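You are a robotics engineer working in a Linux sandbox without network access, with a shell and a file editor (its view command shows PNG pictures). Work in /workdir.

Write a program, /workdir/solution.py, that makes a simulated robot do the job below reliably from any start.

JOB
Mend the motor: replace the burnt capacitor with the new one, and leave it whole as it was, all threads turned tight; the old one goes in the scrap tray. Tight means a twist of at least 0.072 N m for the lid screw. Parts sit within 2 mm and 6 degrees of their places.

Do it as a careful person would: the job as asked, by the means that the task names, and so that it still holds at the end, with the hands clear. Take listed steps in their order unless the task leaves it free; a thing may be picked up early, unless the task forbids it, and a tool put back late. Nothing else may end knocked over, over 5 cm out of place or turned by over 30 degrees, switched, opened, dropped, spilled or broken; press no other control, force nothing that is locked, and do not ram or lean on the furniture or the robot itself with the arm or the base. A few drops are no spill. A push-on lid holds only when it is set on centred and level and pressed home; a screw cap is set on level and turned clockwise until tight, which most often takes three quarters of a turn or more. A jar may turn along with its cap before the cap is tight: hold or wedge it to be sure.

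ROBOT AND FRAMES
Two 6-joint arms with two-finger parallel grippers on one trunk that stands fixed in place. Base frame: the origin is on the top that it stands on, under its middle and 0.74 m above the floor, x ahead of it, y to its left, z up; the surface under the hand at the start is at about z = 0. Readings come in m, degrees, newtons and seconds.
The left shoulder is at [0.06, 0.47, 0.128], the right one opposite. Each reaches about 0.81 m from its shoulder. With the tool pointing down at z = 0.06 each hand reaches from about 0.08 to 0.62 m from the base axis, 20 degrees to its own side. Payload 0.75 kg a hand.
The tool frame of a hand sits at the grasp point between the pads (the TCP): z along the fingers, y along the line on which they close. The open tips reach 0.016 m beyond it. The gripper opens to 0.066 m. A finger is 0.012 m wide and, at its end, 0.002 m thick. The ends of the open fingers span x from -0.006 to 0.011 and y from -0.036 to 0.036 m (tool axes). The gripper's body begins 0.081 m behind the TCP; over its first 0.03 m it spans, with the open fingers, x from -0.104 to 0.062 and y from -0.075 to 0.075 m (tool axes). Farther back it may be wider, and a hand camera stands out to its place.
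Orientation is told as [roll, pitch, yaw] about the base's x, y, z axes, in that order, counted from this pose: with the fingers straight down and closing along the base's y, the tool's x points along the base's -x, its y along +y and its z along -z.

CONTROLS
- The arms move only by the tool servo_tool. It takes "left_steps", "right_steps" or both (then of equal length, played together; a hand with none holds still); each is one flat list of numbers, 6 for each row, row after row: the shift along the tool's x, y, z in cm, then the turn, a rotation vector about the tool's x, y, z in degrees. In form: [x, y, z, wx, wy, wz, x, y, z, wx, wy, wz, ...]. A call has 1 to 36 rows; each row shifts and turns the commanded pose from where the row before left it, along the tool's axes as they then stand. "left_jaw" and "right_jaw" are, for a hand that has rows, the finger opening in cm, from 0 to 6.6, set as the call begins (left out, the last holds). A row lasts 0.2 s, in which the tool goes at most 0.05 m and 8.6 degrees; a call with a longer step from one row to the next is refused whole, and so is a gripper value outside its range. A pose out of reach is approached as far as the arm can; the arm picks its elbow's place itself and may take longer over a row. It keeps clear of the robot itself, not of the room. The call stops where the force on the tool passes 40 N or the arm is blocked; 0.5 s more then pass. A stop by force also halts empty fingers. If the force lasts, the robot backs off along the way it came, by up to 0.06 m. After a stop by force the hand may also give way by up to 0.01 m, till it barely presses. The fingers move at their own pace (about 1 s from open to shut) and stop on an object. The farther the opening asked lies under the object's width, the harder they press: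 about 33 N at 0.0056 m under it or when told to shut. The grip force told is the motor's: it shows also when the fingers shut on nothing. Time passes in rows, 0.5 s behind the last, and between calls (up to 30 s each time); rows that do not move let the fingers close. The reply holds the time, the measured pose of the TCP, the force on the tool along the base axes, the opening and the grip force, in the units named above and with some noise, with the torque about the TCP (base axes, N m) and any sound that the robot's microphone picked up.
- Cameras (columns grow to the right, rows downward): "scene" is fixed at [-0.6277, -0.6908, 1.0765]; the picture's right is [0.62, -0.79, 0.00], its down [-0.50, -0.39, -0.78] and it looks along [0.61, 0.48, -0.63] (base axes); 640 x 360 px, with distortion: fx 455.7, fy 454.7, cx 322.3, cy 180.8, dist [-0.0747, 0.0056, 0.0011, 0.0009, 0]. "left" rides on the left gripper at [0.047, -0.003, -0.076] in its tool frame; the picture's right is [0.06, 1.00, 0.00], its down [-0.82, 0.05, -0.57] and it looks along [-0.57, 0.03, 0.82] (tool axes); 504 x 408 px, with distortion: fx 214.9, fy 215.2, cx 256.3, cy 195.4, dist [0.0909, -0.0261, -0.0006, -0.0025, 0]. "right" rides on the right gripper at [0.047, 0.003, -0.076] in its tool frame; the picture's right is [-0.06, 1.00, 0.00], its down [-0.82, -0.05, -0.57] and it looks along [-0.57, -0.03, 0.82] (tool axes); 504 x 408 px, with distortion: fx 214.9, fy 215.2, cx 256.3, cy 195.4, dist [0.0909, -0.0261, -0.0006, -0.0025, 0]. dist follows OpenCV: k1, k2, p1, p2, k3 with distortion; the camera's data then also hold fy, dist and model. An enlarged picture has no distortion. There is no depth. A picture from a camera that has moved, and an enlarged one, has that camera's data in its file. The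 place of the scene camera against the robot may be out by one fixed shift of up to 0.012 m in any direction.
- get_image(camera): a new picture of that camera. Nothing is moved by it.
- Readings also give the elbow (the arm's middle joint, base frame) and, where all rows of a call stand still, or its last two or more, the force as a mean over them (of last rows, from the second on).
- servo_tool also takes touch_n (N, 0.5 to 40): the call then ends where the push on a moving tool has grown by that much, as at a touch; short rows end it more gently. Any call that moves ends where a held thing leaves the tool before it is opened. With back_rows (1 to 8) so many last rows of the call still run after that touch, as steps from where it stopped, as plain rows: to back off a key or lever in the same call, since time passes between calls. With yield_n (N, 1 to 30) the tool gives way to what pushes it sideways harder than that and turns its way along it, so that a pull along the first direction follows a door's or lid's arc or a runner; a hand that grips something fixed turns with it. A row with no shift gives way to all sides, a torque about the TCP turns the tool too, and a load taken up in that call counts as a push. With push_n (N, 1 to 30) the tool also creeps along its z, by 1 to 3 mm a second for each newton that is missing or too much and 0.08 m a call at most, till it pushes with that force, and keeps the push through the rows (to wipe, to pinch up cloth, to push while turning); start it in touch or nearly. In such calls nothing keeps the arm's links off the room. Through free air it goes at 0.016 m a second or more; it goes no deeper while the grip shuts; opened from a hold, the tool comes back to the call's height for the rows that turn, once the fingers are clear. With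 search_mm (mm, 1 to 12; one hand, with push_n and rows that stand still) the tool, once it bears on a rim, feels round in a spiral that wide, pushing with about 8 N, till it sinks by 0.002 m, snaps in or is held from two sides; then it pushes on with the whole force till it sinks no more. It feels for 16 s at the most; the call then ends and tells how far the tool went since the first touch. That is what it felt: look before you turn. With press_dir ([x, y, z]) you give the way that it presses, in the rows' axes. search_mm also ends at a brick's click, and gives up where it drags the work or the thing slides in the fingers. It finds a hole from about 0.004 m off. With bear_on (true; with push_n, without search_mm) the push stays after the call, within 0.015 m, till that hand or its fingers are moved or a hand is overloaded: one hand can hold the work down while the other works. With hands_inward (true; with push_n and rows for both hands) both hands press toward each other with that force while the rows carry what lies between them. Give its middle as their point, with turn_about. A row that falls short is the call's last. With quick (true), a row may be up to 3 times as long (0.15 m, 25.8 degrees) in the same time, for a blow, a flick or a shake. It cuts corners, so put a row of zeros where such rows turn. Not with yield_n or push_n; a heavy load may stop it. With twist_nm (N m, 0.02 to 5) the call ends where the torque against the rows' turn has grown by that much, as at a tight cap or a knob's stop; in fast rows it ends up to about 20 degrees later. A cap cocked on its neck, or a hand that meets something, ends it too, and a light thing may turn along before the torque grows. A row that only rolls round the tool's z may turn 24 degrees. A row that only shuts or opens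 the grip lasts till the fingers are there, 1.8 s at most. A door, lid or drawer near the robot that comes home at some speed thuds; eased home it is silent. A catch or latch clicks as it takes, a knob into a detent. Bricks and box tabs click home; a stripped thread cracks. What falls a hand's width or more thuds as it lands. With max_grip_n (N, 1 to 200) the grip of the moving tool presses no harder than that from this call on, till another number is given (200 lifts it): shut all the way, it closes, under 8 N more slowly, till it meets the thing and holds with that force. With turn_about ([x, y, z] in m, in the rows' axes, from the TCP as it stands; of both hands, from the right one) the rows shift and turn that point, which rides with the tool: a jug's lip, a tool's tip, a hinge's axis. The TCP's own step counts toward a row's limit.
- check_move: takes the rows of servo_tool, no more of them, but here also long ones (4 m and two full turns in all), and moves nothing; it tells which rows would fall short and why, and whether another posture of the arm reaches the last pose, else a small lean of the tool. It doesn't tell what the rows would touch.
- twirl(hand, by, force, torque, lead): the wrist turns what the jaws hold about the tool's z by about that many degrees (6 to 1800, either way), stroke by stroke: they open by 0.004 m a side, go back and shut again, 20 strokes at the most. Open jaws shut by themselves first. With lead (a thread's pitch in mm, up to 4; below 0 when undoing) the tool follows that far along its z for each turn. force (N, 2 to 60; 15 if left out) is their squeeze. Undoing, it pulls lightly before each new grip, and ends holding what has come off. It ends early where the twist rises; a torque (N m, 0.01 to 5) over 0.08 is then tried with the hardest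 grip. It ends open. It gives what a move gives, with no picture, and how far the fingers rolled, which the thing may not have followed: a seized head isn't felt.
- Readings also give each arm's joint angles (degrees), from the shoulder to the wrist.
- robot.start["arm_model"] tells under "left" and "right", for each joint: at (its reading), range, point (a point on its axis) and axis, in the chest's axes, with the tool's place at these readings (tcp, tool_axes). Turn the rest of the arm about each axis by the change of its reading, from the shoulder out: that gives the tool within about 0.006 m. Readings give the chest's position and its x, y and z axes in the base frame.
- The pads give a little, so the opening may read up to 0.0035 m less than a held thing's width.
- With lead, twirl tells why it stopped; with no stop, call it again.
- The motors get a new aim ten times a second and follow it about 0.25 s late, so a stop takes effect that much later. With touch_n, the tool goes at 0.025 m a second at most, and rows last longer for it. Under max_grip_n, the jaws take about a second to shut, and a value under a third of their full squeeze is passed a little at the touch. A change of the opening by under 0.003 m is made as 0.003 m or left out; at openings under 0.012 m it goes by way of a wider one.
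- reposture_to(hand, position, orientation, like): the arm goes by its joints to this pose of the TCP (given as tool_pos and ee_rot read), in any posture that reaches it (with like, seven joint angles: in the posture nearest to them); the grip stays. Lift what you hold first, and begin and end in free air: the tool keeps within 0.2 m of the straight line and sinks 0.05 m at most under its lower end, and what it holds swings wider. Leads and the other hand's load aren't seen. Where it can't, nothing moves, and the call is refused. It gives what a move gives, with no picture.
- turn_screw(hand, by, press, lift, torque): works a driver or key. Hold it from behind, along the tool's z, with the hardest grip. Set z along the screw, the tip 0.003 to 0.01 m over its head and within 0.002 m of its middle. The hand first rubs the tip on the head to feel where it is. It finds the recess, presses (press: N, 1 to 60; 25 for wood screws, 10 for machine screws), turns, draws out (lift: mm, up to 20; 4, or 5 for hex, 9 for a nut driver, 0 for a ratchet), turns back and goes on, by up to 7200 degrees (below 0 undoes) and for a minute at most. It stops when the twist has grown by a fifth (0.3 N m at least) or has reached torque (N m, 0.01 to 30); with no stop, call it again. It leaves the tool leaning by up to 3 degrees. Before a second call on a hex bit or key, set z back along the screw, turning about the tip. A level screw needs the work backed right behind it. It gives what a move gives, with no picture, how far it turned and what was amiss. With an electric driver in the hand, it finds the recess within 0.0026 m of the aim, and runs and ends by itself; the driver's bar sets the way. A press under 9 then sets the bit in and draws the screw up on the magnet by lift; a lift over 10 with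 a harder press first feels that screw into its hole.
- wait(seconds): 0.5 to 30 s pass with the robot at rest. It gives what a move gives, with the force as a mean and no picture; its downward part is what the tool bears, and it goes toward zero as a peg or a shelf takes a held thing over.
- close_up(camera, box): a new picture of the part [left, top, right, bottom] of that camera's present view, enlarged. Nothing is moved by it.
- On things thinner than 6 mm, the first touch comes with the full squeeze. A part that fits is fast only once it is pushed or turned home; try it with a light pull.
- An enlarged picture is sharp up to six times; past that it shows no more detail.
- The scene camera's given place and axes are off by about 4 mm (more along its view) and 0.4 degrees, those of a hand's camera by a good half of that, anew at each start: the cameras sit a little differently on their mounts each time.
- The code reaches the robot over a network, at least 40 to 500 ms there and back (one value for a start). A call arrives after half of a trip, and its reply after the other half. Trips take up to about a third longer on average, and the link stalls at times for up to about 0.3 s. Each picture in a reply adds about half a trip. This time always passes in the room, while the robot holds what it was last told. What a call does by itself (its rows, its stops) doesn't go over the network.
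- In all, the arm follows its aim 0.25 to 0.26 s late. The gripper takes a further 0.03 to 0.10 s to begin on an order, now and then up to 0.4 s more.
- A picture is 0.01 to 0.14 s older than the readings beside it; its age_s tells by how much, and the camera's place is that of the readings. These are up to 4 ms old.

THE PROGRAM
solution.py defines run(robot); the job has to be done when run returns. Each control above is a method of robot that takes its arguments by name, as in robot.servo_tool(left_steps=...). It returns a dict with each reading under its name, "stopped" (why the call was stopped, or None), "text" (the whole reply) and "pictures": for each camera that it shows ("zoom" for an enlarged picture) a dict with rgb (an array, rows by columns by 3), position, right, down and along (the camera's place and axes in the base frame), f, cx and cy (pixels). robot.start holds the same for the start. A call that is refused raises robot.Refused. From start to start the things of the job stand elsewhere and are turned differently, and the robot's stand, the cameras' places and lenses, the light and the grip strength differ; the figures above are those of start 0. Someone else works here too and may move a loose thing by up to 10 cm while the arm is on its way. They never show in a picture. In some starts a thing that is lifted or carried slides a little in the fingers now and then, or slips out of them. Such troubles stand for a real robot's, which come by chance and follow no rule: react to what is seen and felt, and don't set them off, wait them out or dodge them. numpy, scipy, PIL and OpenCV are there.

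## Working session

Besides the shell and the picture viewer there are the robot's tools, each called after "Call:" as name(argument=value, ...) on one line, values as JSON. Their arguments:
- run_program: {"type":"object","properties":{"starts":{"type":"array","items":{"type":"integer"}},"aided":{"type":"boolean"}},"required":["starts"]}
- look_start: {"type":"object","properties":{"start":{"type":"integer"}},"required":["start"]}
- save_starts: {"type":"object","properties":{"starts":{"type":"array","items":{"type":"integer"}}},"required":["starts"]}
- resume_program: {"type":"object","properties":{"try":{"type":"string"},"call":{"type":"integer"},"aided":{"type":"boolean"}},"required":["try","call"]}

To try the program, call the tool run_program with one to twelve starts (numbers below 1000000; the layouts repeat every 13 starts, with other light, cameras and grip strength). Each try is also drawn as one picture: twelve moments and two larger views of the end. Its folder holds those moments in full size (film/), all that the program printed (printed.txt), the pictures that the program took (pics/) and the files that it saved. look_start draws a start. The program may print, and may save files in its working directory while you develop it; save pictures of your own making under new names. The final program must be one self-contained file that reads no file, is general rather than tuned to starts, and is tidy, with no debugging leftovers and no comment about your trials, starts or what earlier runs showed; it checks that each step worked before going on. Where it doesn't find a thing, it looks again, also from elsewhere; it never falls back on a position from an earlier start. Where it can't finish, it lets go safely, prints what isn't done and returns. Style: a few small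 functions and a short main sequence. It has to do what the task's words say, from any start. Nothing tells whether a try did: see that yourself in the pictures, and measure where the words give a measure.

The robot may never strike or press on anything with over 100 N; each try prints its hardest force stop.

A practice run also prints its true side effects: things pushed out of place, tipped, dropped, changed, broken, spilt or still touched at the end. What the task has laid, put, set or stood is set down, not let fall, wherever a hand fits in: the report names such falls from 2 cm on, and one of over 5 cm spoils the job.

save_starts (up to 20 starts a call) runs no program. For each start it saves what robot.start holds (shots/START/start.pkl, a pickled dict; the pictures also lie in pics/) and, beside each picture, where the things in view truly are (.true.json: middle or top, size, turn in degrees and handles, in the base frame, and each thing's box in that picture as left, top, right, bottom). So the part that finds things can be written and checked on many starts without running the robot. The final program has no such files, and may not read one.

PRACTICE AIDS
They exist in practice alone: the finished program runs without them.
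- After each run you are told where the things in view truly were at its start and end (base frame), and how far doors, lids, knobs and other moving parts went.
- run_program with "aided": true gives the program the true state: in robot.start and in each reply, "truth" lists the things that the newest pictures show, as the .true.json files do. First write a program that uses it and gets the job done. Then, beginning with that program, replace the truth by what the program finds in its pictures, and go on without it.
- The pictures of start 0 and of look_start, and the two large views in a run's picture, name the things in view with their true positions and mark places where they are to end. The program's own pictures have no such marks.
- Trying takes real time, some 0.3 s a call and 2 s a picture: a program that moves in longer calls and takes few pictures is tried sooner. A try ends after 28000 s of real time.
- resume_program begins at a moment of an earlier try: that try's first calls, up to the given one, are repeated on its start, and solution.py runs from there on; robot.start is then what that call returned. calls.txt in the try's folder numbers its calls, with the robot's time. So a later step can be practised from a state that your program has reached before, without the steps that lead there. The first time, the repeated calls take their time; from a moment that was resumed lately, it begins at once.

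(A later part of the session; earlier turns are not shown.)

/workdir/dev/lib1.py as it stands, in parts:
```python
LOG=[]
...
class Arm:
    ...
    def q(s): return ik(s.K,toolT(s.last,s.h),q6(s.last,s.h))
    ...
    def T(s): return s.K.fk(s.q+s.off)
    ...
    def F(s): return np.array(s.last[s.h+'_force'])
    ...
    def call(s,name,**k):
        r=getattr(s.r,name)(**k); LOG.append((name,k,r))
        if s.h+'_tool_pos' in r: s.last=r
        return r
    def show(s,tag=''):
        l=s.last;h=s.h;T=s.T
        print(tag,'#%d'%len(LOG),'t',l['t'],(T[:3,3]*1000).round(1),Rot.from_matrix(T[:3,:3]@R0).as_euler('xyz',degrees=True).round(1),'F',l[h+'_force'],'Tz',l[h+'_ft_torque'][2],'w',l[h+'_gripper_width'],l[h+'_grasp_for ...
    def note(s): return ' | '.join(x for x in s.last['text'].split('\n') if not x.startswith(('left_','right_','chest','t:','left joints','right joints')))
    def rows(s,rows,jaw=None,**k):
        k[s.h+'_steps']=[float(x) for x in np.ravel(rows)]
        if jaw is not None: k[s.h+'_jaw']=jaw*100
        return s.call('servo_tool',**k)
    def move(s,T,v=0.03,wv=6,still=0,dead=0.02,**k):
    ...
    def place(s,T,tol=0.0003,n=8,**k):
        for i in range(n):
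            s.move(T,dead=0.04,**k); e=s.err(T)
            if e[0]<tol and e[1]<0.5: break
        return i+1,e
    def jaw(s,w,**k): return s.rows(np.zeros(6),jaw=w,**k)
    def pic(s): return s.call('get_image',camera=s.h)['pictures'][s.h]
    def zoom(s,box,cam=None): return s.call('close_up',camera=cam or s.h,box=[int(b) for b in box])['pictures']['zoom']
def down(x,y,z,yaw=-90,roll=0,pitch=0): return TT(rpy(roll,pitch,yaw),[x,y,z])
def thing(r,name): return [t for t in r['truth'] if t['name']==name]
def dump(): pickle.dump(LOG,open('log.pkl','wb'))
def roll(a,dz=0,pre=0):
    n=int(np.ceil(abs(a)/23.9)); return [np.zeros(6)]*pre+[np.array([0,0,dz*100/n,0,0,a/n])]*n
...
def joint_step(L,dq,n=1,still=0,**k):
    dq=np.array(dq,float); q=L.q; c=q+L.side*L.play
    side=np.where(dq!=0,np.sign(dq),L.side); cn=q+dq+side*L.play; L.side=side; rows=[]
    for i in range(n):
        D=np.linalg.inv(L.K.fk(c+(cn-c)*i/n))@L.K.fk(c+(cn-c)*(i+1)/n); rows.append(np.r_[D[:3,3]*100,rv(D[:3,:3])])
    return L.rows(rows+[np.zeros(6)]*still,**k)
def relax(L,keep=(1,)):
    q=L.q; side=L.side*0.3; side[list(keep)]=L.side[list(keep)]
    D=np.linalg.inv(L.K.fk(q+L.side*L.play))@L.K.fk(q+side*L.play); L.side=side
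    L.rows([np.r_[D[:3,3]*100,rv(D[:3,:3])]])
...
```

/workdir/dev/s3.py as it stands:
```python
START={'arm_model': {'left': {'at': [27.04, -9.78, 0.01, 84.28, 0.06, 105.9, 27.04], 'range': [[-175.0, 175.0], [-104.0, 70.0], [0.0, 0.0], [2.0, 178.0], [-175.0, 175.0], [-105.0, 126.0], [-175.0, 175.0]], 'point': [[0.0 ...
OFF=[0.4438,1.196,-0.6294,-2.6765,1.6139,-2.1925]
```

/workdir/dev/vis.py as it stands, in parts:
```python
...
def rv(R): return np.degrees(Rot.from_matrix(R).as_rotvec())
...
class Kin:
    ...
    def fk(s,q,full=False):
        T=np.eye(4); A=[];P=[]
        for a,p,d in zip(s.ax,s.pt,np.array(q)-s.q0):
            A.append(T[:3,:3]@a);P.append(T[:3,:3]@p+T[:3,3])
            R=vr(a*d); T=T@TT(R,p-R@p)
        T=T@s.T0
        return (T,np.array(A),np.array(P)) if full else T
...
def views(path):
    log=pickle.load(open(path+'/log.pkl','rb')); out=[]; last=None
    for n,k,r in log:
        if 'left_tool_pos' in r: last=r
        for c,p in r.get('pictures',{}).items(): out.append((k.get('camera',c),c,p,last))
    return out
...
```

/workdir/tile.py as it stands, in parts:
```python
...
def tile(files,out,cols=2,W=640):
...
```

```bash
cd /workdir && python3 - <<'E'
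import json,glob,pickle
for s in (0,1,2,3,4,5,16,100,101,107):
    try: print(s,[(t['centre'],t['yaw']) for f in glob.glob(f'shots/{s}/pics/*.true.json') for t in json.load(open(f))['things'] if t['name']=='lid screw'])
    except Exception as e: print(e)
for run in ('005','006','007','009'):
    o=[]
    for n,k,r in pickle.load(open(f'runs/{run}_start3/log.pkl','rb')):
        x=[(t['centre'][1],t['foot_top_z'][1],t['yaw']) for t in r.get('truth',[]) if t['name']=='lid screw']
        if x and (not o or o[-1][1]!=x): o.append((n,x))
        if n=='twirl': print(k,[x for x in r['text'].split('\n') if not x.startswith(('left_','right_','chest'))])
    print(run,o[:22])
E
```

```text
0 []
1 []
2 []
3 []
4 []
5 []
16 []
100 []
101 []
107 []
005 [('get_image', [(0.146, 0.166, -90.0), (0.054, 0.166, -90.0)]), ('get_image', [(0.054, 0.166, -90.0)]), ('get_image', [(0.146, 0.166, -90.0), (0.054, 0.166, -90.0)]), ('get_image', [(0.146, 0.166, -90.0)]), ('get_image', [(0.146, 0.166, -90.0), (0.054, 0.166, -90.0)])]
{'hand': 'left', 'by': -360, 'force': 30, 'lead': -0.7} ['t: 70.3', 'fingers rolled: -360.0', 'strokes: 4']
{'hand': 'left', 'by': -720, 'force': 30, 'lead': -0.7} ['t: 142.4', 'fingers rolled: -690.0', 'strokes: 5']
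006 [('close_up', [(0.146, 0.166, -90.0)]), ('twirl', [(0.146, 0.167, -92.0)]), ('twirl', [(0.146, 0.168, -120.0)])]
007 [('close_up', [(0.146, 0.169, -178.0)]), ('servo_tool', [(0.146, 0.169, 120.0)]), ('servo_tool', [(0.146, 0.169, 121.0)]), ('servo_tool', [(0.146, 0.169, 60.0)]), ('servo_tool', [(0.146, 0.169, 62.0)]), ('servo_tool', [(0.146, 0.17, 3.0)]), ('servo_tool', [(0.146, 0.169, 3.0)]), ('servo_tool', [(0.146, 0.17, -56.0)]), ('servo_tool', [(0.146, 0.169, -58.0)]), ('servo_tool', [(0.146, 0.17, -121.0)]), ('servo_tool', [(0.147, 0.169, -114.0)]), ('servo_tool', [(0.147, 0.169, -175.0)]), ('servo_tool', [(0.146, 0.17, 121.0)]), ('servo_tool', [(0.146, 0.169, 122.0)]), ('servo_tool', [(0.146, 0.17, 58.0)]), ('servo_tool', [(0.146, 0.169, 57.0)])]
009 [('wait', [(0.146, 0.169, 60.0), (0.054, 0.166, -90.0)]), ('servo_tool', [(0.146, 0.169, 60.0), (0.054, 0.167, -166.0)]), ('servo_tool', [(0.146, 0.169, 60.0), (0.054, 0.167, -165.0)]), ('servo_tool', [(0.146, 0.169, 60.0), (0.054, 0.167, 135.0)]), ('servo_tool', [(0.146, 0.169, 60.0), (0.054, 0.168, 69.0)]), ('servo_tool', [(0.146, 0.169, 60.0), (0.054, 0.169, 2.0)]), ('servo_tool', [(0.146, 0.169, 60.0), (0.055, 0.169, -63.0)]), ('servo_tool', [(0.146, 0.169, 60.0), (0.055, 0.169, -62.0)]), ('servo_tool', [(0.146, 0.169, 60.0), (0.055, 0.169, -126.0)]), ('servo_tool', [(0.146, 0.169, 60.0), (0.054, 0.169, -125.0)]), ('servo_tool', [(0.146, 0.178, 60.0), (0.054, 0.178, -126.0)]), ('servo_tool', [(0.146, 0.225, 60.0), (0.054, 0.225, -126.0)]), ('servo_tool', [(0.054, 0.232, 60.0), (-0.038, 0.232, -126.0)]), ('servo_tool', [(0.052, 0.065, 59.0), (-0.04, 0.065, -127.0)]), ('servo_tool', [(0.055, 0.046, 60.0), (-0.037, 0.044, -126.0)]), ('servo_tool', [(0.055, 0.044, 60.0), (-0.036, 0.044, -126.0)]), ('close_up', [(-0.036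, 0.044, -126.0)]), ('get_image', [(0.055, 0.044, 60.0)])]
```

```bash
cd /workdir && grep -n "" runs/028_start3/calls.txt | sed -n '291,294p'; cat > dev/e.py <<'E'
def run(robot):
  try:
    L=Arm(robot,'left',START); L.off=np.array(OFF); y0=0.1
    def sh(tag): print(tag,'Tz %.2f w %.4f j7 %.1f z %.1f'%(L.last['left_ft_torque'][2],L.w,L.q[5],L.T[2,3]*1000),L.F,thing(L.last,'lid screw')[0]['yaw'],L.note()[:50])
    L.rows(roll(-200,pre=3),jaw=0.017); sh('open')
    for tw in (0.04,0.06,0.08,0.09,0.1,0.11,0.12,0.13,0.14):
        L.jaw(0); sh('  shut')
        L.rows([[0,0,0,0,0,1.0]]*24,twist_nm=tw); sh(tw); L.jaw(0.014)
  finally: dump()
E
cat dev/vis.py dev/lib1.py dev/s3.py dev/e.py > solution.py
```

```text
291:291 521.0 s servo_tool
292:292 522.4 s servo_tool
293:293 523.7 s servo_tool
294:294 525.1 s servo_tool
```

Call:
resume_program(try="028_start3", call=292, aided=true)

```text
start 3: the program ran to its end; ended at 606 s after 28 calls; force stops 0; side effects: none; picture: runs/030_start3/film.png
truly, at the start (base frame, m): terminal box lid middle [0.14, 0.1, 0.142], turned -90.0 degrees; new capacitor middle [0.156, -0.083, 0.034], turned -90.0 degrees; scrap top [0.273, 0.29, 0.004], turned -59.0 degrees; leaflet middle [0.469, 0.287, 0.133], turned -89.0 degrees; scrap tray middle [0.273, 0.29, 0.015], turned -59.0 degrees; returned motor middle [0.14, 0.092, 0.072], turned -90.0 degrees
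truly, at the end (base frame, m): terminal box lid middle [0.14, 0.1, 0.142], turned -90.0 degrees; lid screw middle [0.14, 0.146, 0.149], turned 49.0 degrees; lid screw middle [0.14, 0.054, 0.152], turned -171.0 degrees; burnt capacitor middle [0.285, 0.285, 0.014], turned -60.0 degrees; scrap top [0.273, 0.29, 0.004], turned -59.0 degrees; returned motor middle [0.14, 0.092, 0.072], turned -90.0 degrees; scrap tray middle [0.273, 0.29, 0.015], turned -59.0 degrees; leaflet middle [0.469, 0.287, 0.133], turned -89.0 degrees; stubby screwdriver middle [-0.044, -0.109, 0.017], turned 71.0 degrees
open Tz 0.01 w 0.0169 j7 128.4 z 178.1 [-0.2 -0.3 -1.3] 79.0 
  shut Tz 0.03 w 0.0077 j7 128.7 z 178.1 [ 0.9 -3.7  0.1] 80.0 
0.04 Tz -0.02 w 0.0077 j7 112.7 z 178.1 [-0.5  0.1  1.4] 64.0 stopped in row 17 (left hand): the torque grew by 
  shut Tz 0.00 w 0.0077 j7 113.0 z 178.0 [-0.1  0.4  1.4] 64.0 
0.06 Tz -0.03 w 0.0077 j7 105.9 z 178.0 [-0.3  0.1  2.1] 58.0 stopped in row 8 (left hand): the torque grew by t
  shut Tz 0.00 w 0.0077 j7 106.3 z 178.0 [0.8 0.  2. ] 58.0 
0.08 Tz 0.08 w 0.0077 j7 83.0 z 178.0 [ 0.1 -1.   0.3] 55.0 
  shut Tz 0.00 w 0.0077 j7 82.5 z 178.1 [-0.5  0.8  2.1] 55.0 
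0.09 Tz 0.05 w 0.0078 j7 58.7 z 178.0 [ 0.2 -1.7  2.9] 54.0 
  shut Tz -0.03 w 0.0078 j7 58.3 z 177.9 [-0.3 -1.   0.9] 54.0 
0.1 Tz 0.08 w 0.0078 j7 35.0 z 177.9 [-0.7 -0.1  0.3] 52.0 
  shut Tz 0.01 w 0.0078 j7 34.5 z 177.9 [-0.2  1.2  0.1] 52.0 
0.11 Tz 0.06 w 0.0077 j7 10.9 z 177.9 [ 0.6 -3.1  2.7] 51.0 
  shut Tz -0.01 w 0.0077 j7 10.5 z 178.0 [-0.3 -0.7  1.5] 51.0 
0.12 Tz 0.09 w 0.0077 j7 -13.3 z 178.0 [-1.   0.2  0.6] 50.0 
  shut Tz 0.02 w 0.0077 j7 -13.9 z 178.0 [0.9 0.  1.6] 50.0 
0.13 Tz 0.10 w 0.0078 j7 -37.1 z 177.9 [-0.2 -0.1  1. ] 50.0 
  shut Tz 0.01 w 0.0078 j7 -37.7 z 177.9 [ 0.  -0.6  1.1] 50.0 
0.14 Tz 0.03 w 0.0077 j7 -61.1 z 177.9 [-0.5 -0.3  0.5] 49.0
```

```bash
cd /workdir && tail -1 runs/030_start3/calls.txt; cat > dev/e.py <<'E'
def run(robot):
  try:
    L=Arm(robot,'left',START); L.off=np.array(OFF); y0=0.1
    def sh(tag): print(tag,'Tz %.2f w %.4f j7 %.1f z %.1f'%(L.last['left_ft_torque'][2],L.w,L.q[5],L.T[2,3]*1000),L.F,thing(L.last,'lid screw')[0]['yaw'],L.note()[:250])
    L.rows(roll(-200,pre=3),jaw=0.017); sh('open')
    L.zoom([216,70,296,135])
    L.jaw(0); o=[]
    for i in range(24):
        L.rows([[0,0,0,0,0,5]]); o.append('%.1f/%d'%(L.w*1000,round(100*L.last['left_ft_torque'][2])))
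    print(*o); sh('')
    L.rows(roll(-120,pre=3),jaw=0.017); sh('open')
    L.call('twirl',hand='left',by=180,force=60,torque=0.1,lead=0.8); sh('twirl')
  finally: dump()
E
cat dev/vis.py dev/lib1.py dev/s3.py dev/e.py > solution.py
```

```text
320 606.2 s servo_tool
```

Call:
resume_program(try="030_start3", call=320, aided=true)

```text
start 3: the program ran to its end; ended at 651 s after 29 calls; force stops 0; side effects: cr lid is still touched; picture: runs/031_start3/film.png
truly, at the start (base frame, m): terminal box lid middle [0.14, 0.1, 0.142], turned -90.0 degrees; new capacitor middle [0.156, -0.083, 0.034], turned -90.0 degrees; scrap top [0.273, 0.29, 0.004], turned -59.0 degrees; leaflet middle [0.469, 0.287, 0.133], turned -89.0 degrees; scrap tray middle [0.273, 0.29, 0.015], turned -59.0 degrees; returned motor middle [0.14, 0.092, 0.072], turned -90.0 degrees
truly, at the end (base frame, m): terminal box lid middle [0.14, 0.1, 0.142], turned -90.0 degrees; lid screw middle [0.14, 0.146, 0.149], turned 45.0 degrees; returned motor middle [0.14, 0.092, 0.072], turned -90.0 degrees; scrap tray middle [0.273, 0.29, 0.015], turned -59.0 degrees; leaflet middle [0.469, 0.287, 0.133], turned -89.0 degrees; stubby screwdriver middle [-0.044, -0.109, 0.017], turned 71.0 degrees
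open Tz -0.03 w 0.0167 j7 137.9 z 178.1 [-0.3  0.  -0.4] 49.0 
7.8/11 7.9/7 7.9/8 7.7/7 7.9/11 7.8/11 7.7/9 7.7/9 7.7/13 7.7/11 7.9/7 7.9/11 7.7/8 7.8/8 7.7/8 7.7/11 7.8/9 7.8/9 7.7/9 7.9/9 7.9/9 7.8/6 7.9/8 7.8/4
 Tz 0.04 w 0.0078 j7 18.9 z 178.2 [ 0.5 -2.4  0.6] 46.0 
open Tz 0.00 w 0.0168 j7 137.5 z 178.2 [-0.3  1.7  0.1] 46.0 
twirl Tz -0.01 w 0.0149 j7 -12.9 z 178.1 [0.  0.  0.8] 45.0 fingers rolled: 180.0 | strokes: 3
```

```bash
cd /workdir && cat > dev/e.py <<'E'
def run(robot):
  try:
    L=Arm(robot,'left',START); L.off=np.array(OFF); y0=0.1
    def sh(tag): print(tag,'Tz %.2f w %.4f j7 %.1f z %.1f'%(L.last['left_ft_torque'][2],L.w,L.q[5],L.T[2,3]*1000),L.F,thing(L.last,'lid screw')[0]['yaw'],L.note()[:20])
    L.move(down(0.25,0.2,0.28,10),jaw=0.018); L.move(down(0.1385,y0+0.046,0.21,10))
    L.place(down(0.1385,y0+0.046,0.185,10),v=0.004,n=4,tol=0.0006); relax(L)
    for i in range(20):
        joint_step(L,[0,0.15,0,0,0,0])
        if L.T[2,3]<0.1788 or L.F[2]>4: break
    q=L.q; D=np.linalg.inv(L.K.fk(q))@L.K.fk(q+[0,-0.9,0,0,0,0]); L.rows([np.r_[D[:3,3]*100,rv(D[:3,:3])]]); L.pic(); L.show()
    L.jaw(0); sh('shut')
    for i in range(3): L.rows([[0,0,0,0,0,5]]); sh('on')
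    L.jaw(0.014); L.jaw(0)
    for i in range(16): L.rows([[0,0,0,0,0,-3]]); sh('undo')
    for i in range(22): L.rows([[0,0,0,0,0,3]]); sh('do')
  finally: dump()
E
cat dev/vis.py dev/lib1.py dev/s3.py dev/e.py > solution.py; python3 - <<'E'
import json
for s in range(13):
    th=[t for t in json.load(open(f'/workdir/shots/{s}/pics/000_scene.true.json'))['things'] if 'driver' in t['name']]
    print(s,th)
E
```

```text
0 []
1 []
2 []
3 []
4 []
5 []
6 []
7 []
8 []
9 []
10 []
11 []
12 []
```

Call:
run_program(starts=[3], aided=true)

```text
start 3: the program ran to its end; ended at 50 s after 61 calls; force stops 0; side effects: cr screw0 is still touched; picture: runs/032_start3/film.png
truly, at the start (base frame, m): terminal box lid middle [0.14, 0.1, 0.142], turned -90.0 degrees; new capacitor middle [0.156, -0.083, 0.034], turned -90.0 degrees; scrap top [0.273, 0.29, 0.004], turned -59.0 degrees; leaflet middle [0.469, 0.287, 0.133], turned -89.0 degrees; scrap tray middle [0.273, 0.29, 0.015], turned -59.0 degrees; returned motor middle [0.14, 0.092, 0.072], turned -90.0 degrees
truly, at the end (base frame, m): terminal box lid middle [0.14, 0.1, 0.142], turned -90.0 degrees; new capacitor middle [0.156, -0.083, 0.034], turned -90.0 degrees; lid screw middle [0.14, 0.146, 0.149], turned -92.0 degrees; lid screw middle [0.14, 0.054, 0.149], turned -90.0 degrees; returned motor middle [0.14, 0.092, 0.072], turned -90.0 degrees; scrap tray middle [0.273, 0.29, 0.015], turned -59.0 degrees; stubby screwdriver middle [-0.044, -0.109, 0.017], turned 71.0 degrees; leaflet middle [0.469, 0.287, 0.133], turned -89.0 degrees
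8 [0.1 1.8 0.7] -90.0 
on Tz 0.08 w 0.0074 j7 84.5 z 178.8 [-0.7  3.5  2.3] -92.0 
on Tz 0.09 w 0.0077 j7 79.4 z 178.8 [-1.5  4.1  2.2] -92.0 
on Tz 0.07 w 0.0077 j7 74.6 z 178.8 [0.2 2.5 0.9] -92.0 
undo Tz -0.12 w 0.0078 j7 76.6 z 179.0 [0.6 0.5 1.5] -92.0 
undo Tz -0.05 w 0.0078 j7 79.4 z 179.0 [0.7 0.2 0.6] -89.0 
undo Tz -0.06 w 0.0078 j7 82.4 z 179.0 [ 0.9  0.3 -0.5] -86.0 
undo Tz -0.02 w 0.0078 j7 85.4 z 179.0 [0.3 0.  0.4] -83.0 
undo Tz -0.03 w 0.0078 j7 88.7 z 179.1 [0.5 0.8 0.1] -80.0 
undo Tz -0.03 w 0.0078 j7 91.6 z 179.1 [0.2 0.3 1.5] -77.0 
undo Tz -0.04 w 0.0078 j7 94.6 z 179.1 [ 0.  -0.4 -0.9] -74.0 
undo Tz -0.03 w 0.0078 j7 97.5 z 179.1 [0.3 0.1 1.3] -71.0 
undo Tz 0.01 w 0.0078 j7 100.8 z 179.1 [ 0.6  0.5 -0.2] -68.0 
undo Tz 0.02 w 0.0078 j7 103.7 z 179.1 [ 0.8  0.5 -0.3] -65.0 
undo Tz -0.07 w 0.0078 j7 106.8 z 179.1 [-0.5  0.3  0.6] -62.0 
undo Tz 0.00 w 0.0078 j7 109.9 z 179.1 [0.1 0.8 0.3] -59.0 
undo Tz -0.02 w 0.0078 j7 112.5 z 179.1 [0.9 0.2 0.4] -56.0 
undo Tz -0.02 w 0.0078 j7 115.8 z 179.1 [-0.1  0.8  0.7] -53.0 
undo Tz 0.01 w 0.0078 j7 118.6 z 179.1 [0.9 0.7 0.7] -50.0 
undo Tz -0.01 w 0.0078 j7 121.7 z 179.2 [1.2 0.9 1. ] -47.0 
do Tz 0.01 w 0.0078 j7 119.5 z 179.1 [-2.1  1.8  0.1] -49.0 
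do Tz 0.02 w 0.0078 j7 116.2 z 179.1 [-1.1  2.6 -0.5] -53.0 
do Tz 0.04 w 0.0078 j7 113.0 z 179.1 [-1.4  2.9 -0.1] -56.0 
do Tz 0.01 w 0.0078 j7 110.1 z 179.1 [0.  3.1 0.4] -59.0 
do Tz 0.02 w 0.0078 j7 107.1 z 179.1 [-1.   2.8  0.4] -62.0 
do Tz 0.02 w 0.0078 j7 104.2 z 179.1 [0.  1.9 0.5] -65.0 
do Tz 0.01 w 0.0078 j7 101.2 z 179.1 [-0.5  1.8  0.5] -68.0 
do Tz 0.00 w 0.0078 j7 98.1 z 179.1 [-0.3  2.8  0. ] -71.0 
do Tz 0.01 w 0.0078 j7 95.3 z 179.1 [-0.6  3.   0. ] -73.0 
do Tz 0.03 w 0.0078 j7 92.3 z 179.1 [-0.8  3.3  0.5] -76.0 
do Tz 0.08 w 0.0078 j7 89.2 z 179.1 [-0.2  2.8  0. ] -80.0 
do Tz 0.05 w 0.0078 j7 86.3 z 179.1 [-1.2  3.2 -0.6] -82.0 
do Tz 0.06 w 0.0078 j7 83.5 z 179.1 [-0.6  3.3  0. ] -85.0 
do Tz 0.06 w 0.0078 j7 80.3 z 179.1 [-0.8  2.6 -0.5] -88.0 
do Tz 0.09 w 0.0078 j7 77.5 z 179.1 [-0.2  3.3 -1. ] -90.0 
do Tz 0.08 w 0.0078 j7 74.4 z 179.1 [-0.9  3.  -0.5] -91.0 
do Tz 0.08 w 0.0074 j7 71.6 z 179.1 [-0.4  4.   0.7] -92.0 
do Tz 0.07 w 0.0073 j7 68.4 z 179.2 [-0.9  3.   0.8] -92.0 
do Tz 0.06 w 0.0074 j7 65.3 z 179.2 [0.3 1.4 0. ] -92.0 
do Tz 0.06 w 0.0074 j7 62.3 z 179.2 [-0.5  2.8 -0.2] -92.0 
do Tz 0.06 w 0.0074 j7 59.1 z 179.2 [ 1.4  2.4 -1.1] -92.0 
do Tz 0.07 w 0.0073 j7 56.1 z 179.2 [-0.7  1.4 -0.4] -92.0
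```

```bash
cd /workdir && cat > dev/e.py <<'E'
def run(robot):
  try:
    L=Arm(robot,'left'); LOG.append(('start',{},robot.start)); y0=thing(robot.start,'terminal box lid')[0]['centre'][1]
    def at(*p,**k): L.move(down(*p,**k),wv=8.4,v=0.04); L.call('wait',seconds=0.5); L.pic()
    at(0.16,0.13,0.32)
    at(0.14,y0+0.05,0.25)
    at(0.14,y0,0.24)
    for a in (90,-180,-80,170):
        L.rows(roll(a)+[np.zeros(6)]); L.pic()
    at(0.14,y0+0.046,0.205)
    at(0.14,y0-0.046,0.205)
    for dz in (0,0.026):
      for a in (130,-170):
        r=L.call('check_move',left_steps=[float(x) for x in np.ravel([[0,0,dz*100,0,0,0]]+roll(a))]); print(y0,dz,a,r['text'][:160].replace('\n',' | '))
    at(0.2,y0-0.06,0.25)
    at(0.156,y0-0.15,0.2,pitch=-12)
    at(0.156,y0-0.183,0.1,pitch=-12)
    at(0.156,y0-0.15,0.22,pitch=-12)
    at(0.18,0.3,0.3)
  finally: dump()
E
cat dev/vis.py dev/lib1.py dev/s3.py dev/e.py > solution.py
```

```text
(no output)
```

Call:
run_program(starts=[100,101,102,103,104,105,106,107,108,109,110,111], aided=true)

```text
start 100: the program crashed; ended at 34 s after 37 calls; force stops 0; side effects: none; picture: runs/033_start100/film.png
truly, at the start (base frame, m): terminal box lid middle [0.14, 0.1, 0.142], turned -90.0 degrees; new capacitor middle [0.156, -0.083, 0.034], turned -90.0 degrees; scrap top [0.261, 0.341, 0.004], turned -82.0 degrees; leaflet middle [0.461, 0.28, 0.133], turned -84.0 degrees; scrap tray middle [0.261, 0.341, 0.015], turned -82.0 degrees; returned motor middle [0.14, 0.092, 0.072], turned -90.0 degrees
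truly, at the end (base frame, m): terminal box lid middle [0.14, 0.1, 0.142], turned -90.0 degrees; new capacitor middle [0.156, -0.083, 0.034], turned -90.0 degrees; scrap top [0.261, 0.341, 0.004], turned -82.0 degrees; returned motor middle [0.14, 0.092, 0.072], turned -90.0 degrees; stubby screwdriver middle [-0.027, -0.136, 0.017], turned 91.0 degrees; scrap tray middle [0.261, 0.341, 0.015], turned -82.0 degrees
0.1 0 130 every row is in reach
0.1 0 -170 every row is in reach
0.1 0.026 130 every row is in reach
0.1 0.026 -170 every row is in reach
Traceback (most recent call last):
  File "solution.py", line 194, in run
    at(0.156,y0-0.15,0.22,pitch=-12)
    ~~^^^^^^^^^^^^^^^^^^^^^^^^^^^^^^
  File "solution.py", line 180, in at
    def at(*p,**k): L.move(down(*p,**k),wv=8.4,v=0.04); L.call('wait',seconds=0.5); L.pic()
                    ~~~~~~^^^^^^^^^^^^^^^^^^^^^^^^^^^^
  File "solution.py", line 142, in move
    return s.rows(rows+[np.zeros(6)]*still,**k)
           ~~~~~~^^^^^^^^^^^^^^^^^^^^^^^^^^^^^^
  File "solution.py", line 132, in rows
    return s.call('servo_tool',**k)
           ~~~~~~^^^^^^^^^^^^^^^^^^
  File "solution.py", line 122, in call
    r=getattr(s.r,name)(**k); LOG.append((name,k,r))
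Refused: row 1 steps farther than a row can; nothing moved

start 101: the program ran to its end; ended at 46 s after 42 calls; force stops 0; side effects: none; picture: runs/033_start101/film.png
truly, at the start (base frame, m): terminal box lid middle [0.14, 0.05, 0.142], turned -90.0 degrees; new capacitor middle [0.156, -0.133, 0.034], turned -90.0 degrees; scrap top [0.141, 0.243, 0.004], turned -90.0 degrees; leaflet middle [0.355, 0.374, 0.133], turned -87.0 degrees; scrap tray middle [0.141, 0.243, 0.015], turned -90.0 degrees; returned motor middle [0.14, 0.042, 0.072], turned -90.0 degrees
truly, at the end (base frame, m): terminal box lid middle [0.14, 0.05, 0.142], turned -90.0 degrees; new capacitor middle [0.156, -0.133, 0.034], turned -90.0 degrees; lid screw middle [0.14, 0.096, 0.149], turned -90.0 degrees; scrap top [0.141, 0.243, 0.004], turned -90.0 degrees; leaflet middle [0.355, 0.374, 0.133], turned -87.0 degrees; scrap tray middle [0.141, 0.243, 0.015], turned -90.0 degrees; returned motor middle [0.14, 0.042, 0.072], turned -90.0 degrees
0.05 0 130 every row is in reach
0.05 0 -170 every row is in reach
0.05 0.026 130 every row is in reach
0.05 0.026 -170 every row is in reach

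start 102: the program crashed; ended at 35 s after 37 calls; force stops 0; side effects: none; picture: runs/033_start102/film.png
truly, at the start (base frame, m): terminal box lid middle [0.14, 0.1, 0.142], turned -90.0 degrees; new capacitor middle [0.156, -0.083, 0.034], turned -90.0 degrees; scrap top [0.252, 0.365, 0.004], turned -83.0 degrees; leaflet middle [0.471, 0.328, 0.133], turned -88.0 degrees; scrap tray middle [0.252, 0.365, 0.015], turned -83.0 degrees; returned motor middle [0.14, 0.092, 0.072], turned -90.0 degrees
truly, at the end (base frame, m): terminal box lid middle [0.14, 0.1, 0.142], turned -90.0 degrees; new capacitor middle [0.156, -0.083, 0.034], turned -90.0 degrees; stubby screwdriver middle [0.043, -0.111, 0.017], turned 110.0 degrees; returned motor middle [0.14, 0.092, 0.072], turned -90.0 degrees
0.1 0 130 every row is in reach
0.1 0 -170 every row is in reach
0.1 0.026 130 every row is in reach
0.1 0.026 -170 every row is in reach
Traceback (most recent call last):
  File "solution.py", line 194, in run
    at(0.156,y0-0.15,0.22,pitch=-12)
    ~~^^^^^^^^^^^^^^^^^^^^^^^^^^^^^^
  File "solution.py", line 180, in at
    def at(*p,**k): L.move(down(*p,**k),wv=8.4,v=0.04); L.call('wait',seconds=0.5); L.pic()
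                    ~~~~~~^^^^^^^^^^^^^^^^^^^^^^^^^^^^
  File "solution.py", line 142, in move
    return s.rows(rows+[np.zeros(6)]*still,**k)
           ~~~~~~^^^^^^^^^^^^^^^^^^^^^^^^^^^^^^
  File "solution.py", line 132, in rows
    return s.call('servo_tool',**k)
           ~~~~~~^^^^^^^^^^^^^^^^^^
  File "solution.py", line 122, in call
    r=getattr(s.r,name)(**k); LOG.append((name,k,r))
Refused: row 1 steps farther than a row can; nothing moved

start 103: the program crashed; ended at 35 s after 37 calls; force stops 0; side effects: none; picture: runs/033_start103/film.png
truly, at the start (base frame, m): terminal box lid middle [0.14, 0.1, 0.142], turned -90.0 degrees; new capacitor middle [0.156, -0.083, 0.034], turned -90.0 degrees; scrap top [0.069, 0.292, 0.004], turned -97.0 degrees; leaflet middle [0.363, 0.442, 0.133], turned -91.0 degrees; returned motor middle [0.14, 0.092, 0.072], turned -90.0 degrees; scrap tray middle [0.069, 0.292, 0.015], turned -97.0 degrees
truly, at the end (base frame, m): terminal box lid middle [0.14, 0.1, 0.142], turned -90.0 degrees; new capacitor middle [0.156, -0.083, 0.034], turned -90.0 degrees; scrap top [0.069, 0.292, 0.004], turned -97.0 degrees; stubby screwdriver middle [0.033, -0.117, 0.017], turned 49.0 degrees; returned motor middle [0.14, 0.092, 0.072], turned -90.0 degrees; scrap tray middle [0.069, 0.292, 0.015], turned -97.0 degrees
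0.1 0 130 every row is in reach
0.1 0 -170 every row is in reach
0.1 0.026 130 every row is in reach
0.1 0.026 -170 every row is in reach
Traceback (most recent call last):
  File "solution.py", line 194, in run
    at(0.156,y0-0.15,0.22,pitch=-12)
    ~~^^^^^^^^^^^^^^^^^^^^^^^^^^^^^^
  File "solution.py", line 180, in at
    def at(*p,**k): L.move(down(*p,**k),wv=8.4,v=0.04); L.call('wait',seconds=0.5); L.pic()
                    ~~~~~~^^^^^^^^^^^^^^^^^^^^^^^^^^^^
  File "solution.py", line 142, in move
    return s.rows(rows+[np.zeros(6)]*still,**k)
           ~~~~~~^^^^^^^^^^^^^^^^^^^^^^^^^^^^^^
  File "solution.py", line 132, in rows
    return s.call('servo_tool',**k)
           ~~~~~~^^^^^^^^^^^^^^^^^^
  File "solution.py", line 122, in call
    r=getattr(s.r,name)(**k); LOG.append((name,k,r))
Refused: row 1 steps farther than a row can; nothing moved

start 104: the program crashed; ended at 31 s after 37 calls; force stops 0; side effects: none; picture: runs/033_start104/film.png
truly, at the start (base frame, m): terminal box lid middle [0.14, 0.05, 0.142], turned -90.0 degrees; new capacitor middle [0.156, -0.133, 0.034], turned -90.0 degrees; scrap top [0.147, 0.255, 0.004], turned -58.0 degrees; leaflet middle [0.39, 0.266, 0.133], turned -102.0 degrees; scrap tray middle [0.147, 0.255, 0.015], turned -58.0 degrees; returned motor middle [0.14, 0.042, 0.072], turned -90.0 degrees
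truly, at the end (base frame, m): terminal box lid middle [0.14, 0.05, 0.142], turned -90.0 degrees; new capacitor middle [0.156, -0.133, 0.034], turned -90.0 degrees; scrap top [0.147, 0.255, 0.004], turned -58.0 degrees; stubby screwdriver middle [0.062, -0.128, 0.017], turned 71.0 degrees; returned motor middle [0.14, 0.042, 0.072], turned -90.0 degrees; scrap tray middle [0.147, 0.255, 0.015], turned -58.0 degrees
0.05 0 130 every row is in reach
0.05 0 -170 every row is in reach
0.05 0.026 130 every row is in reach
0.05 0.026 -170 every row is in reach
Traceback (most recent call last):
  File "solution.py", line 194, in run
    at(0.156,y0-0.15,0.22,pitch=-12)
    ~~^^^^^^^^^^^^^^^^^^^^^^^^^^^^^^
  File "solution.py", line 180, in at
    def at(*p,**k): L.move(down(*p,**k),wv=8.4,v=0.04); L.call('wait',seconds=0.5); L.pic()
                    ~~~~~~^^^^^^^^^^^^^^^^^^^^^^^^^^^^
  File "solution.py", line 142, in move
    return s.rows(rows+[np.zeros(6)]*still,**k)
           ~~~~~~^^^^^^^^^^^^^^^^^^^^^^^^^^^^^^
  File "solution.py", line 132, in rows
    return s.call('servo_tool',**k)
           ~~~~~~^^^^^^^^^^^^^^^^^^
  File "solution.py", line 122, in call
    r=getattr(s.r,name)(**k); LOG.append((name,k,r))
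Refused: row 1 steps farther than a row can; nothing moved

start 105: the program crashed; ended at 30 s after 37 calls; force stops 0; side effects: none; picture: runs/033_start105/film.png
truly, at the start (base frame, m): terminal box lid middle [0.14, 0.1, 0.142], turned -90.0 degrees; new capacitor middle [0.156, -0.083, 0.034], turned -90.0 degrees; scrap top [0.2, 0.377, 0.004], turned -113.0 degrees; leaflet middle [0.405, 0.369, 0.133], turned -90.0 degrees; scrap tray middle [0.2, 0.377, 0.015], turned -113.0 degrees; returned motor middle [0.14, 0.092, 0.072], turned -90.0 degrees
truly, at the end (base frame, m): terminal box lid middle [0.14, 0.1, 0.142], turned -90.0 degrees; new capacitor middle [0.156, -0.083, 0.034], turned -90.0 degrees; stubby screwdriver middle [0.064, -0.149, 0.017], turned 89.0 degrees; returned motor middle [0.14, 0.092, 0.072], turned -90.0 degrees
0.1 0 130 every row is in reach
0.1 0 -170 every row is in reach
0.1 0.026 130 every row is in reach
0.1 0.026 -170 every row is in reach
Traceback (most recent call last):
  File "solution.py", line 194, in run
    at(0.156,y0-0.15,0.22,pitch=-12)
    ~~^^^^^^^^^^^^^^^^^^^^^^^^^^^^^^
  File "solution.py", line 180, in at
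    def at(*p,**k): L.move(down(*p,**k),wv=8.4,v=0.04); L.call('wait',seconds=0.5); L.pic()
                    ~~~~~~^^^^^^^^^^^^^^^^^^^^^^^^^^^^
  File "solution.py", line 142, in move
    return s.rows(rows+[np.zeros(6)]*still,**k)
           ~~~~~~^^^^^^^^^^^^^^^^^^^^^^^^^^^^^^
  File "solution.py", line 132, in rows
    return s.call('servo_tool',**k)
           ~~~~~~^^^^^^^^^^^^^^^^^^
  File "solution.py", line 122, in call
    r=getattr(s.r,name)(**k); LOG.append((name,k,r))
Refused: row 1 steps farther than a row can; nothing moved

start 106: the program crashed; ended at 29 s after 37 calls; force stops 0; side effects: none; picture: runs/033_start106/film.png
truly, at the start (base frame, m): terminal box lid middle [0.14, 0.1, 0.142], turned -90.0 degrees; new capacitor middle [0.156, -0.083, 0.034], turned -90.0 degrees; scrap top [0.09, 0.293, 0.004], turned -81.0 degrees; leaflet middle [0.378, 0.391, 0.133], turned -103.0 degrees; scrap tray middle [0.09, 0.293, 0.015], turned -81.0 degrees; returned motor middle [0.14, 0.092, 0.072], turned -90.0 degrees
truly, at the end (base frame, m): terminal box lid middle [0.14, 0.1, 0.142], turned -90.0 degrees; new capacitor middle [0.156, -0.083, 0.034], turned -90.0 degrees; scrap top [0.09, 0.293, 0.004], turned -81.0 degrees; stubby screwdriver middle [0.011, -0.123, 0.017], turned 67.0 degrees; returned motor middle [0.14, 0.092, 0.072], turned -90.0 degrees; scrap tray middle [0.09, 0.293, 0.015], turned -81.0 degrees
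0.1 0 130 every row is in reach
0.1 0 -170 every row is in reach
0.1 0.026 130 every row is in reach
0.1 0.026 -170 every row is in reach
Traceback (most recent call last):
  File "solution.py", line 194, in run
    at(0.156,y0-0.15,0.22,pitch=-12)
    ~~^^^^^^^^^^^^^^^^^^^^^^^^^^^^^^
  File "solution.py", line 180, in at
    def at(*p,**k): L.move(down(*p,**k),wv=8.4,v=0.04); L.call('wait',seconds=0.5); L.pic()
                    ~~~~~~^^^^^^^^^^^^^^^^^^^^^^^^^^^^
  File "solution.py", line 142, in move
    return s.rows(rows+[np.zeros(6)]*still,**k)
           ~~~~~~^^^^^^^^^^^^^^^^^^^^^^^^^^^^^^
  File "solution.py", line 132, in rows
    return s.call('servo_tool',**k)
           ~~~~~~^^^^^^^^^^^^^^^^^^
  File "solution.py", line 122, in call
    r=getattr(s.r,name)(**k); LOG.append((name,k,r))
Refused: row 1 steps farther than a row can; nothing moved

start 107: the program crashed; ended at 30 s after 37 calls; force stops 0; side effects: none; picture: runs/033_start107/film.png
truly, at the start (base frame, m): terminal box lid middle [0.14, 0.1, 0.142], turned -90.0 degrees; new capacitor middle [0.156, -0.083, 0.034], turned -90.0 degrees; scrap top [0.273, 0.29, 0.004], turned -59.0 degrees; leaflet middle [0.469, 0.287, 0.133], turned -89.0 degrees; scrap tray middle [0.273, 0.29, 0.015], turned -59.0 degrees; returned motor middle [0.14, 0.092, 0.072], turned -90.0 degrees
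truly, at the end (base frame, m): terminal box lid middle [0.14, 0.1, 0.142], turned -90.0 degrees; new capacitor middle [0.156, -0.083, 0.034], turned -90.0 degrees; scrap top [0.273, 0.29, 0.004], turned -59.0 degrees; returned motor middle [0.14, 0.092, 0.072], turned -90.0 degrees; stubby screwdriver middle [-0.044, -0.109, 0.017], turned 71.0 degrees; scrap tray middle [0.273, 0.29, 0.015], turned -59.0 degrees
0.1 0 130 every row is in reach
0.1 0 -170 every row is in reach
0.1 0.026 130 every row is in reach
0.1 0.026 -170 every row is in reach
Traceback (most recent call last):
  File "solution.py", line 194, in run
    at(0.156,y0-0.15,0.22,pitch=-12)
    ~~^^^^^^^^^^^^^^^^^^^^^^^^^^^^^^
  File "solution.py", line 180, in at
    def at(*p,**k): L.move(down(*p,**k),wv=8.4,v=0.04); L.call('wait',seconds=0.5); L.pic()
                    ~~~~~~^^^^^^^^^^^^^^^^^^^^^^^^^^^^
  File "solution.py", line 142, in move
    return s.rows(rows+[np.zeros(6)]*still,**k)
           ~~~~~~^^^^^^^^^^^^^^^^^^^^^^^^^^^^^^
  File "solution.py", line 132, in rows
    return s.call('servo_tool',**k)
           ~~~~~~^^^^^^^^^^^^^^^^^^
  File "solution.py", line 122, in call
    r=getattr(s.r,name)(**k); LOG.append((name,k,r))
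Refused: row 1 steps farther than a row can; nothing moved

start 108: the program crashed; ended at 36 s after 37 calls; force stops 0; side effects: none; picture: runs/033_start108/film.png
truly, at the start (base frame, m): terminal box lid middle [0.14, 0.05, 0.142], turned -90.0 degrees; new capacitor middle [0.156, -0.133, 0.034], turned -90.0 degrees; scrap top [0.12, 0.258, 0.004], turned -49.0 degrees; leaflet middle [0.429, 0.317, 0.133], turned -76.0 degrees; scrap tray middle [0.12, 0.258, 0.015], turned -49.0 degrees; returned motor middle [0.14, 0.042, 0.072], turned -90.0 degrees
truly, at the end (base frame, m): terminal box lid middle [0.14, 0.05, 0.142], turned -90.0 degrees; new capacitor middle [0.156, -0.133, 0.034], turned -90.0 degrees; scrap top [0.12, 0.258, 0.004], turned -49.0 degrees; stubby screwdriver middle [0.058, -0.123, 0.017], turned 85.0 degrees; returned motor middle [0.14, 0.042, 0.072], turned -90.0 degrees; scrap tray middle [0.12, 0.258, 0.015], turned -49.0 degrees
0.05 0 130 every row is in reach
0.05 0 -170 every row is in reach
0.05 0.026 130 every row is in reach
0.05 0.026 -170 every row is in reach
Traceback (most recent call last):
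  File "solution.py", line 194, in run
    at(0.156,y0-0.15,0.22,pitch=-12)
    ~~^^^^^^^^^^^^^^^^^^^^^^^^^^^^^^
  File "solution.py", line 180, in at
    def at(*p,**k): L.move(down(*p,**k),wv=8.4,v=0.04); L.call('wait',seconds=0.5); L.pic()
                    ~~~~~~^^^^^^^^^^^^^^^^^^^^^^^^^^^^
  File "solution.py", line 142, in move
    return s.rows(rows+[np.zeros(6)]*still,**k)
           ~~~~~~^^^^^^^^^^^^^^^^^^^^^^^^^^^^^^
  File "solution.py", line 132, in rows
    return s.call('servo_tool',**k)
           ~~~~~~^^^^^^^^^^^^^^^^^^
  File "solution.py", line 122, in call
    r=getattr(s.r,name)(**k); LOG.append((name,k,r))
Refused: row 1 steps farther than a row can; nothing moved

start 109: the program crashed; ended at 30 s after 37 calls; force stops 0; side effects: none; picture: runs/033_start109/film.png
truly, at the start (base frame, m): terminal box lid middle [0.14, 0.1, 0.142], turned -90.0 degrees; new capacitor middle [0.156, -0.083, 0.034], turned -90.0 degrees; scrap top [0.037, 0.287, 0.004], turned -117.0 degrees; leaflet middle [0.334, 0.425, 0.133], turned -88.0 degrees; returned motor middle [0.14, 0.092, 0.072], turned -90.0 degrees; scrap tray middle [0.037, 0.287, 0.015], turned -117.0 degrees
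truly, at the end (base frame, m): terminal box lid middle [0.14, 0.1, 0.142], turned -90.0 degrees; new capacitor middle [0.156, -0.083, 0.034], turned -90.0 degrees; scrap top [0.037, 0.287, 0.004], turned -117.0 degrees; returned motor middle [0.14, 0.092, 0.072], turned -90.0 degrees; stubby screwdriver middle [-0.041, -0.114, 0.017], turned 88.0 degrees; scrap tray middle [0.037, 0.287, 0.015], turned -117.0 degrees
0.1 0 130 every row is in reach
0.1 0 -170 every row is in reach
0.1 0.026 130 every row is in reach
0.1 0.026 -170 every row is in reach
Traceback (most recent call last):
  File "solution.py", line 194, in run
    at(0.156,y0-0.15,0.22,pitch=-12)
    ~~^^^^^^^^^^^^^^^^^^^^^^^^^^^^^^
  File "solution.py", line 180, in at
    def at(*p,**k): L.move(down(*p,**k),wv=8.4,v=0.04); L.call('wait',seconds=0.5); L.pic()
                    ~~~~~~^^^^^^^^^^^^^^^^^^^^^^^^^^^^
  File "solution.py", line 142, in move
    return s.rows(rows+[np.zeros(6)]*still,**k)
           ~~~~~~^^^^^^^^^^^^^^^^^^^^^^^^^^^^^^
  File "solution.py", line 132, in rows
    return s.call('servo_tool',**k)
           ~~~~~~^^^^^^^^^^^^^^^^^^
  File "solution.py", line 122, in call
    r=getattr(s.r,name)(**k); LOG.append((name,k,r))
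Refused: row 1 steps farther than a row can; nothing moved

start 110: the program crashed; ended at 28 s after 37 calls; force stops 0; side effects: none; picture: runs/033_start110/film.png
truly, at the start (base frame, m): terminal box lid middle [0.14, 0.1, 0.142], turned -90.0 degrees; new capacitor middle [0.156, -0.083, 0.034], turned -90.0 degrees; scrap top [0.194, 0.303, 0.004], turned -80.0 degrees; leaflet middle [0.417, 0.333, 0.133], turned -94.0 degrees; scrap tray middle [0.194, 0.303, 0.015], turned -80.0 degrees
truly, at the end (base frame, m): terminal box lid middle [0.14, 0.1, 0.142], turned -90.0 degrees; new capacitor middle [0.156, -0.083, 0.034], turned -90.0 degrees; scrap top [0.194, 0.303, 0.004], turned -80.0 degrees; stubby screwdriver middle [0.031, -0.157, 0.017], turned 110.0 degrees; returned motor middle [0.14, 0.092, 0.072], turned -90.0 degrees; scrap tray middle [0.194, 0.303, 0.015], turned -80.0 degrees
0.1 0 130 every row is in reach
0.1 0 -170 every row is in reach
0.1 0.026 130 every row is in reach
0.1 0.026 -170 every row is in reach
Traceback (most recent call last):
  File "solution.py", line 194, in run
    at(0.156,y0-0.15,0.22,pitch=-12)
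    ~~^^^^^^^^^^^^^^^^^^^^^^^^^^^^^^
  File "solution.py", line 180, in at
    def at(*p,**k): L.move(down(*p,**k),wv=8.4,v=0.04); L.call('wait',seconds=0.5); L.pic()
                    ~~~~~~^^^^^^^^^^^^^^^^^^^^^^^^^^^^
  File "solution.py", line 142, in move
    return s.rows(rows+[np.zeros(6)]*still,**k)
           ~~~~~~^^^^^^^^^^^^^^^^^^^^^^^^^^^^^^
  File "solution.py", line 132, in rows
    return s.call('servo_tool',**k)
           ~~~~~~^^^^^^^^^^^^^^^^^^
  File "solution.py", line 122, in call
    r=getattr(s.r,name)(**k); LOG.append((name,k,r))
Refused: row 1 steps farther than a row can; nothing moved

start 111: the program crashed; ended at 28 s after 37 calls; force stops 0; side effects: none; picture: runs/033_start111/film.png
truly, at the start (base frame, m): terminal box lid middle [0.14, 0.1, 0.142], turned -90.0 degrees; new capacitor middle [0.156, -0.083, 0.034], turned -90.0 degrees; scrap top [0.209, 0.351, 0.004], turned -100.0 degrees; leaflet middle [0.436, 0.286, 0.133], turned -82.0 degrees; scrap tray middle [0.209, 0.351, 0.015], turned -100.0 degrees
truly, at the end (base frame, m): terminal box lid middle [0.14, 0.1, 0.142], turned -90.0 degrees; new capacitor middle [0.156, -0.083, 0.034], turned -90.0 degrees; scrap top [0.209, 0.351, 0.004], turned -100.0 degrees; stubby screwdriver middle [0.05, -0.101, 0.017], turned 84.0 degrees; returned motor middle [0.14, 0.092, 0.072], turned -90.0 degrees; scrap tray middle [0.209, 0.351, 0.015], turned -100.0 degrees
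0.1 0 130 every row is in reach
0.1 0 -170 every row is in reach
0.1 0.026 130 every row is in reach
0.1 0.026 -170 every row is in reach
Traceback (most recent call last):
  File "solution.py", line 194, in run
    at(0.156,y0-0.15,0.22,pitch=-12)
    ~~^^^^^^^^^^^^^^^^^^^^^^^^^^^^^^
  File "solution.py", line 180, in at
    def at(*p,**k): L.move(down(*p,**k),wv=8.4,v=0.04); L.call('wait',seconds=0.5); L.pic()
                    ~~~~~~^^^^^^^^^^^^^^^^^^^^^^^^^^^^
  File "solution.py", line 142, in move
    return s.rows(rows+[np.zeros(6)]*still,**k)
           ~~~~~~^^^^^^^^^^^^^^^^^^^^^^^^^^^^^^
  File "solution.py", line 132, in rows
    return s.call('servo_tool',**k)
           ~~~~~~^^^^^^^^^^^^^^^^^^
  File "solution.py", line 122, in call
    r=getattr(s.r,name)(**k); LOG.append((name,k,r))
Refused: row 1 steps farther than a row can; nothing moved
```

```bash
cd /workdir && python3 - <<'E'
import sys; sys.path.insert(0,'dev')
from vis import *; from tile import tile
V=[v for v in views('runs/033_start101') if v[1]=='left'][1:]
ims=[v[2]['rgb'][:,:,::-1] for v in V]; print(len(ims))
ims=[ims[i] for i in (0,1,2,3,4,5,7,8,9,10,11,13)]
for s in (100,102,103,104,105,106,107,108,109,110,111):
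    V=[v for v in views(f'runs/033_start{s}') if v[1]=='left'][1:]; ims.append(V[0][2]['rgb'][:,:,::-1])
tile(ims,'v/a.png',6,280)
E
```

```text
14
```

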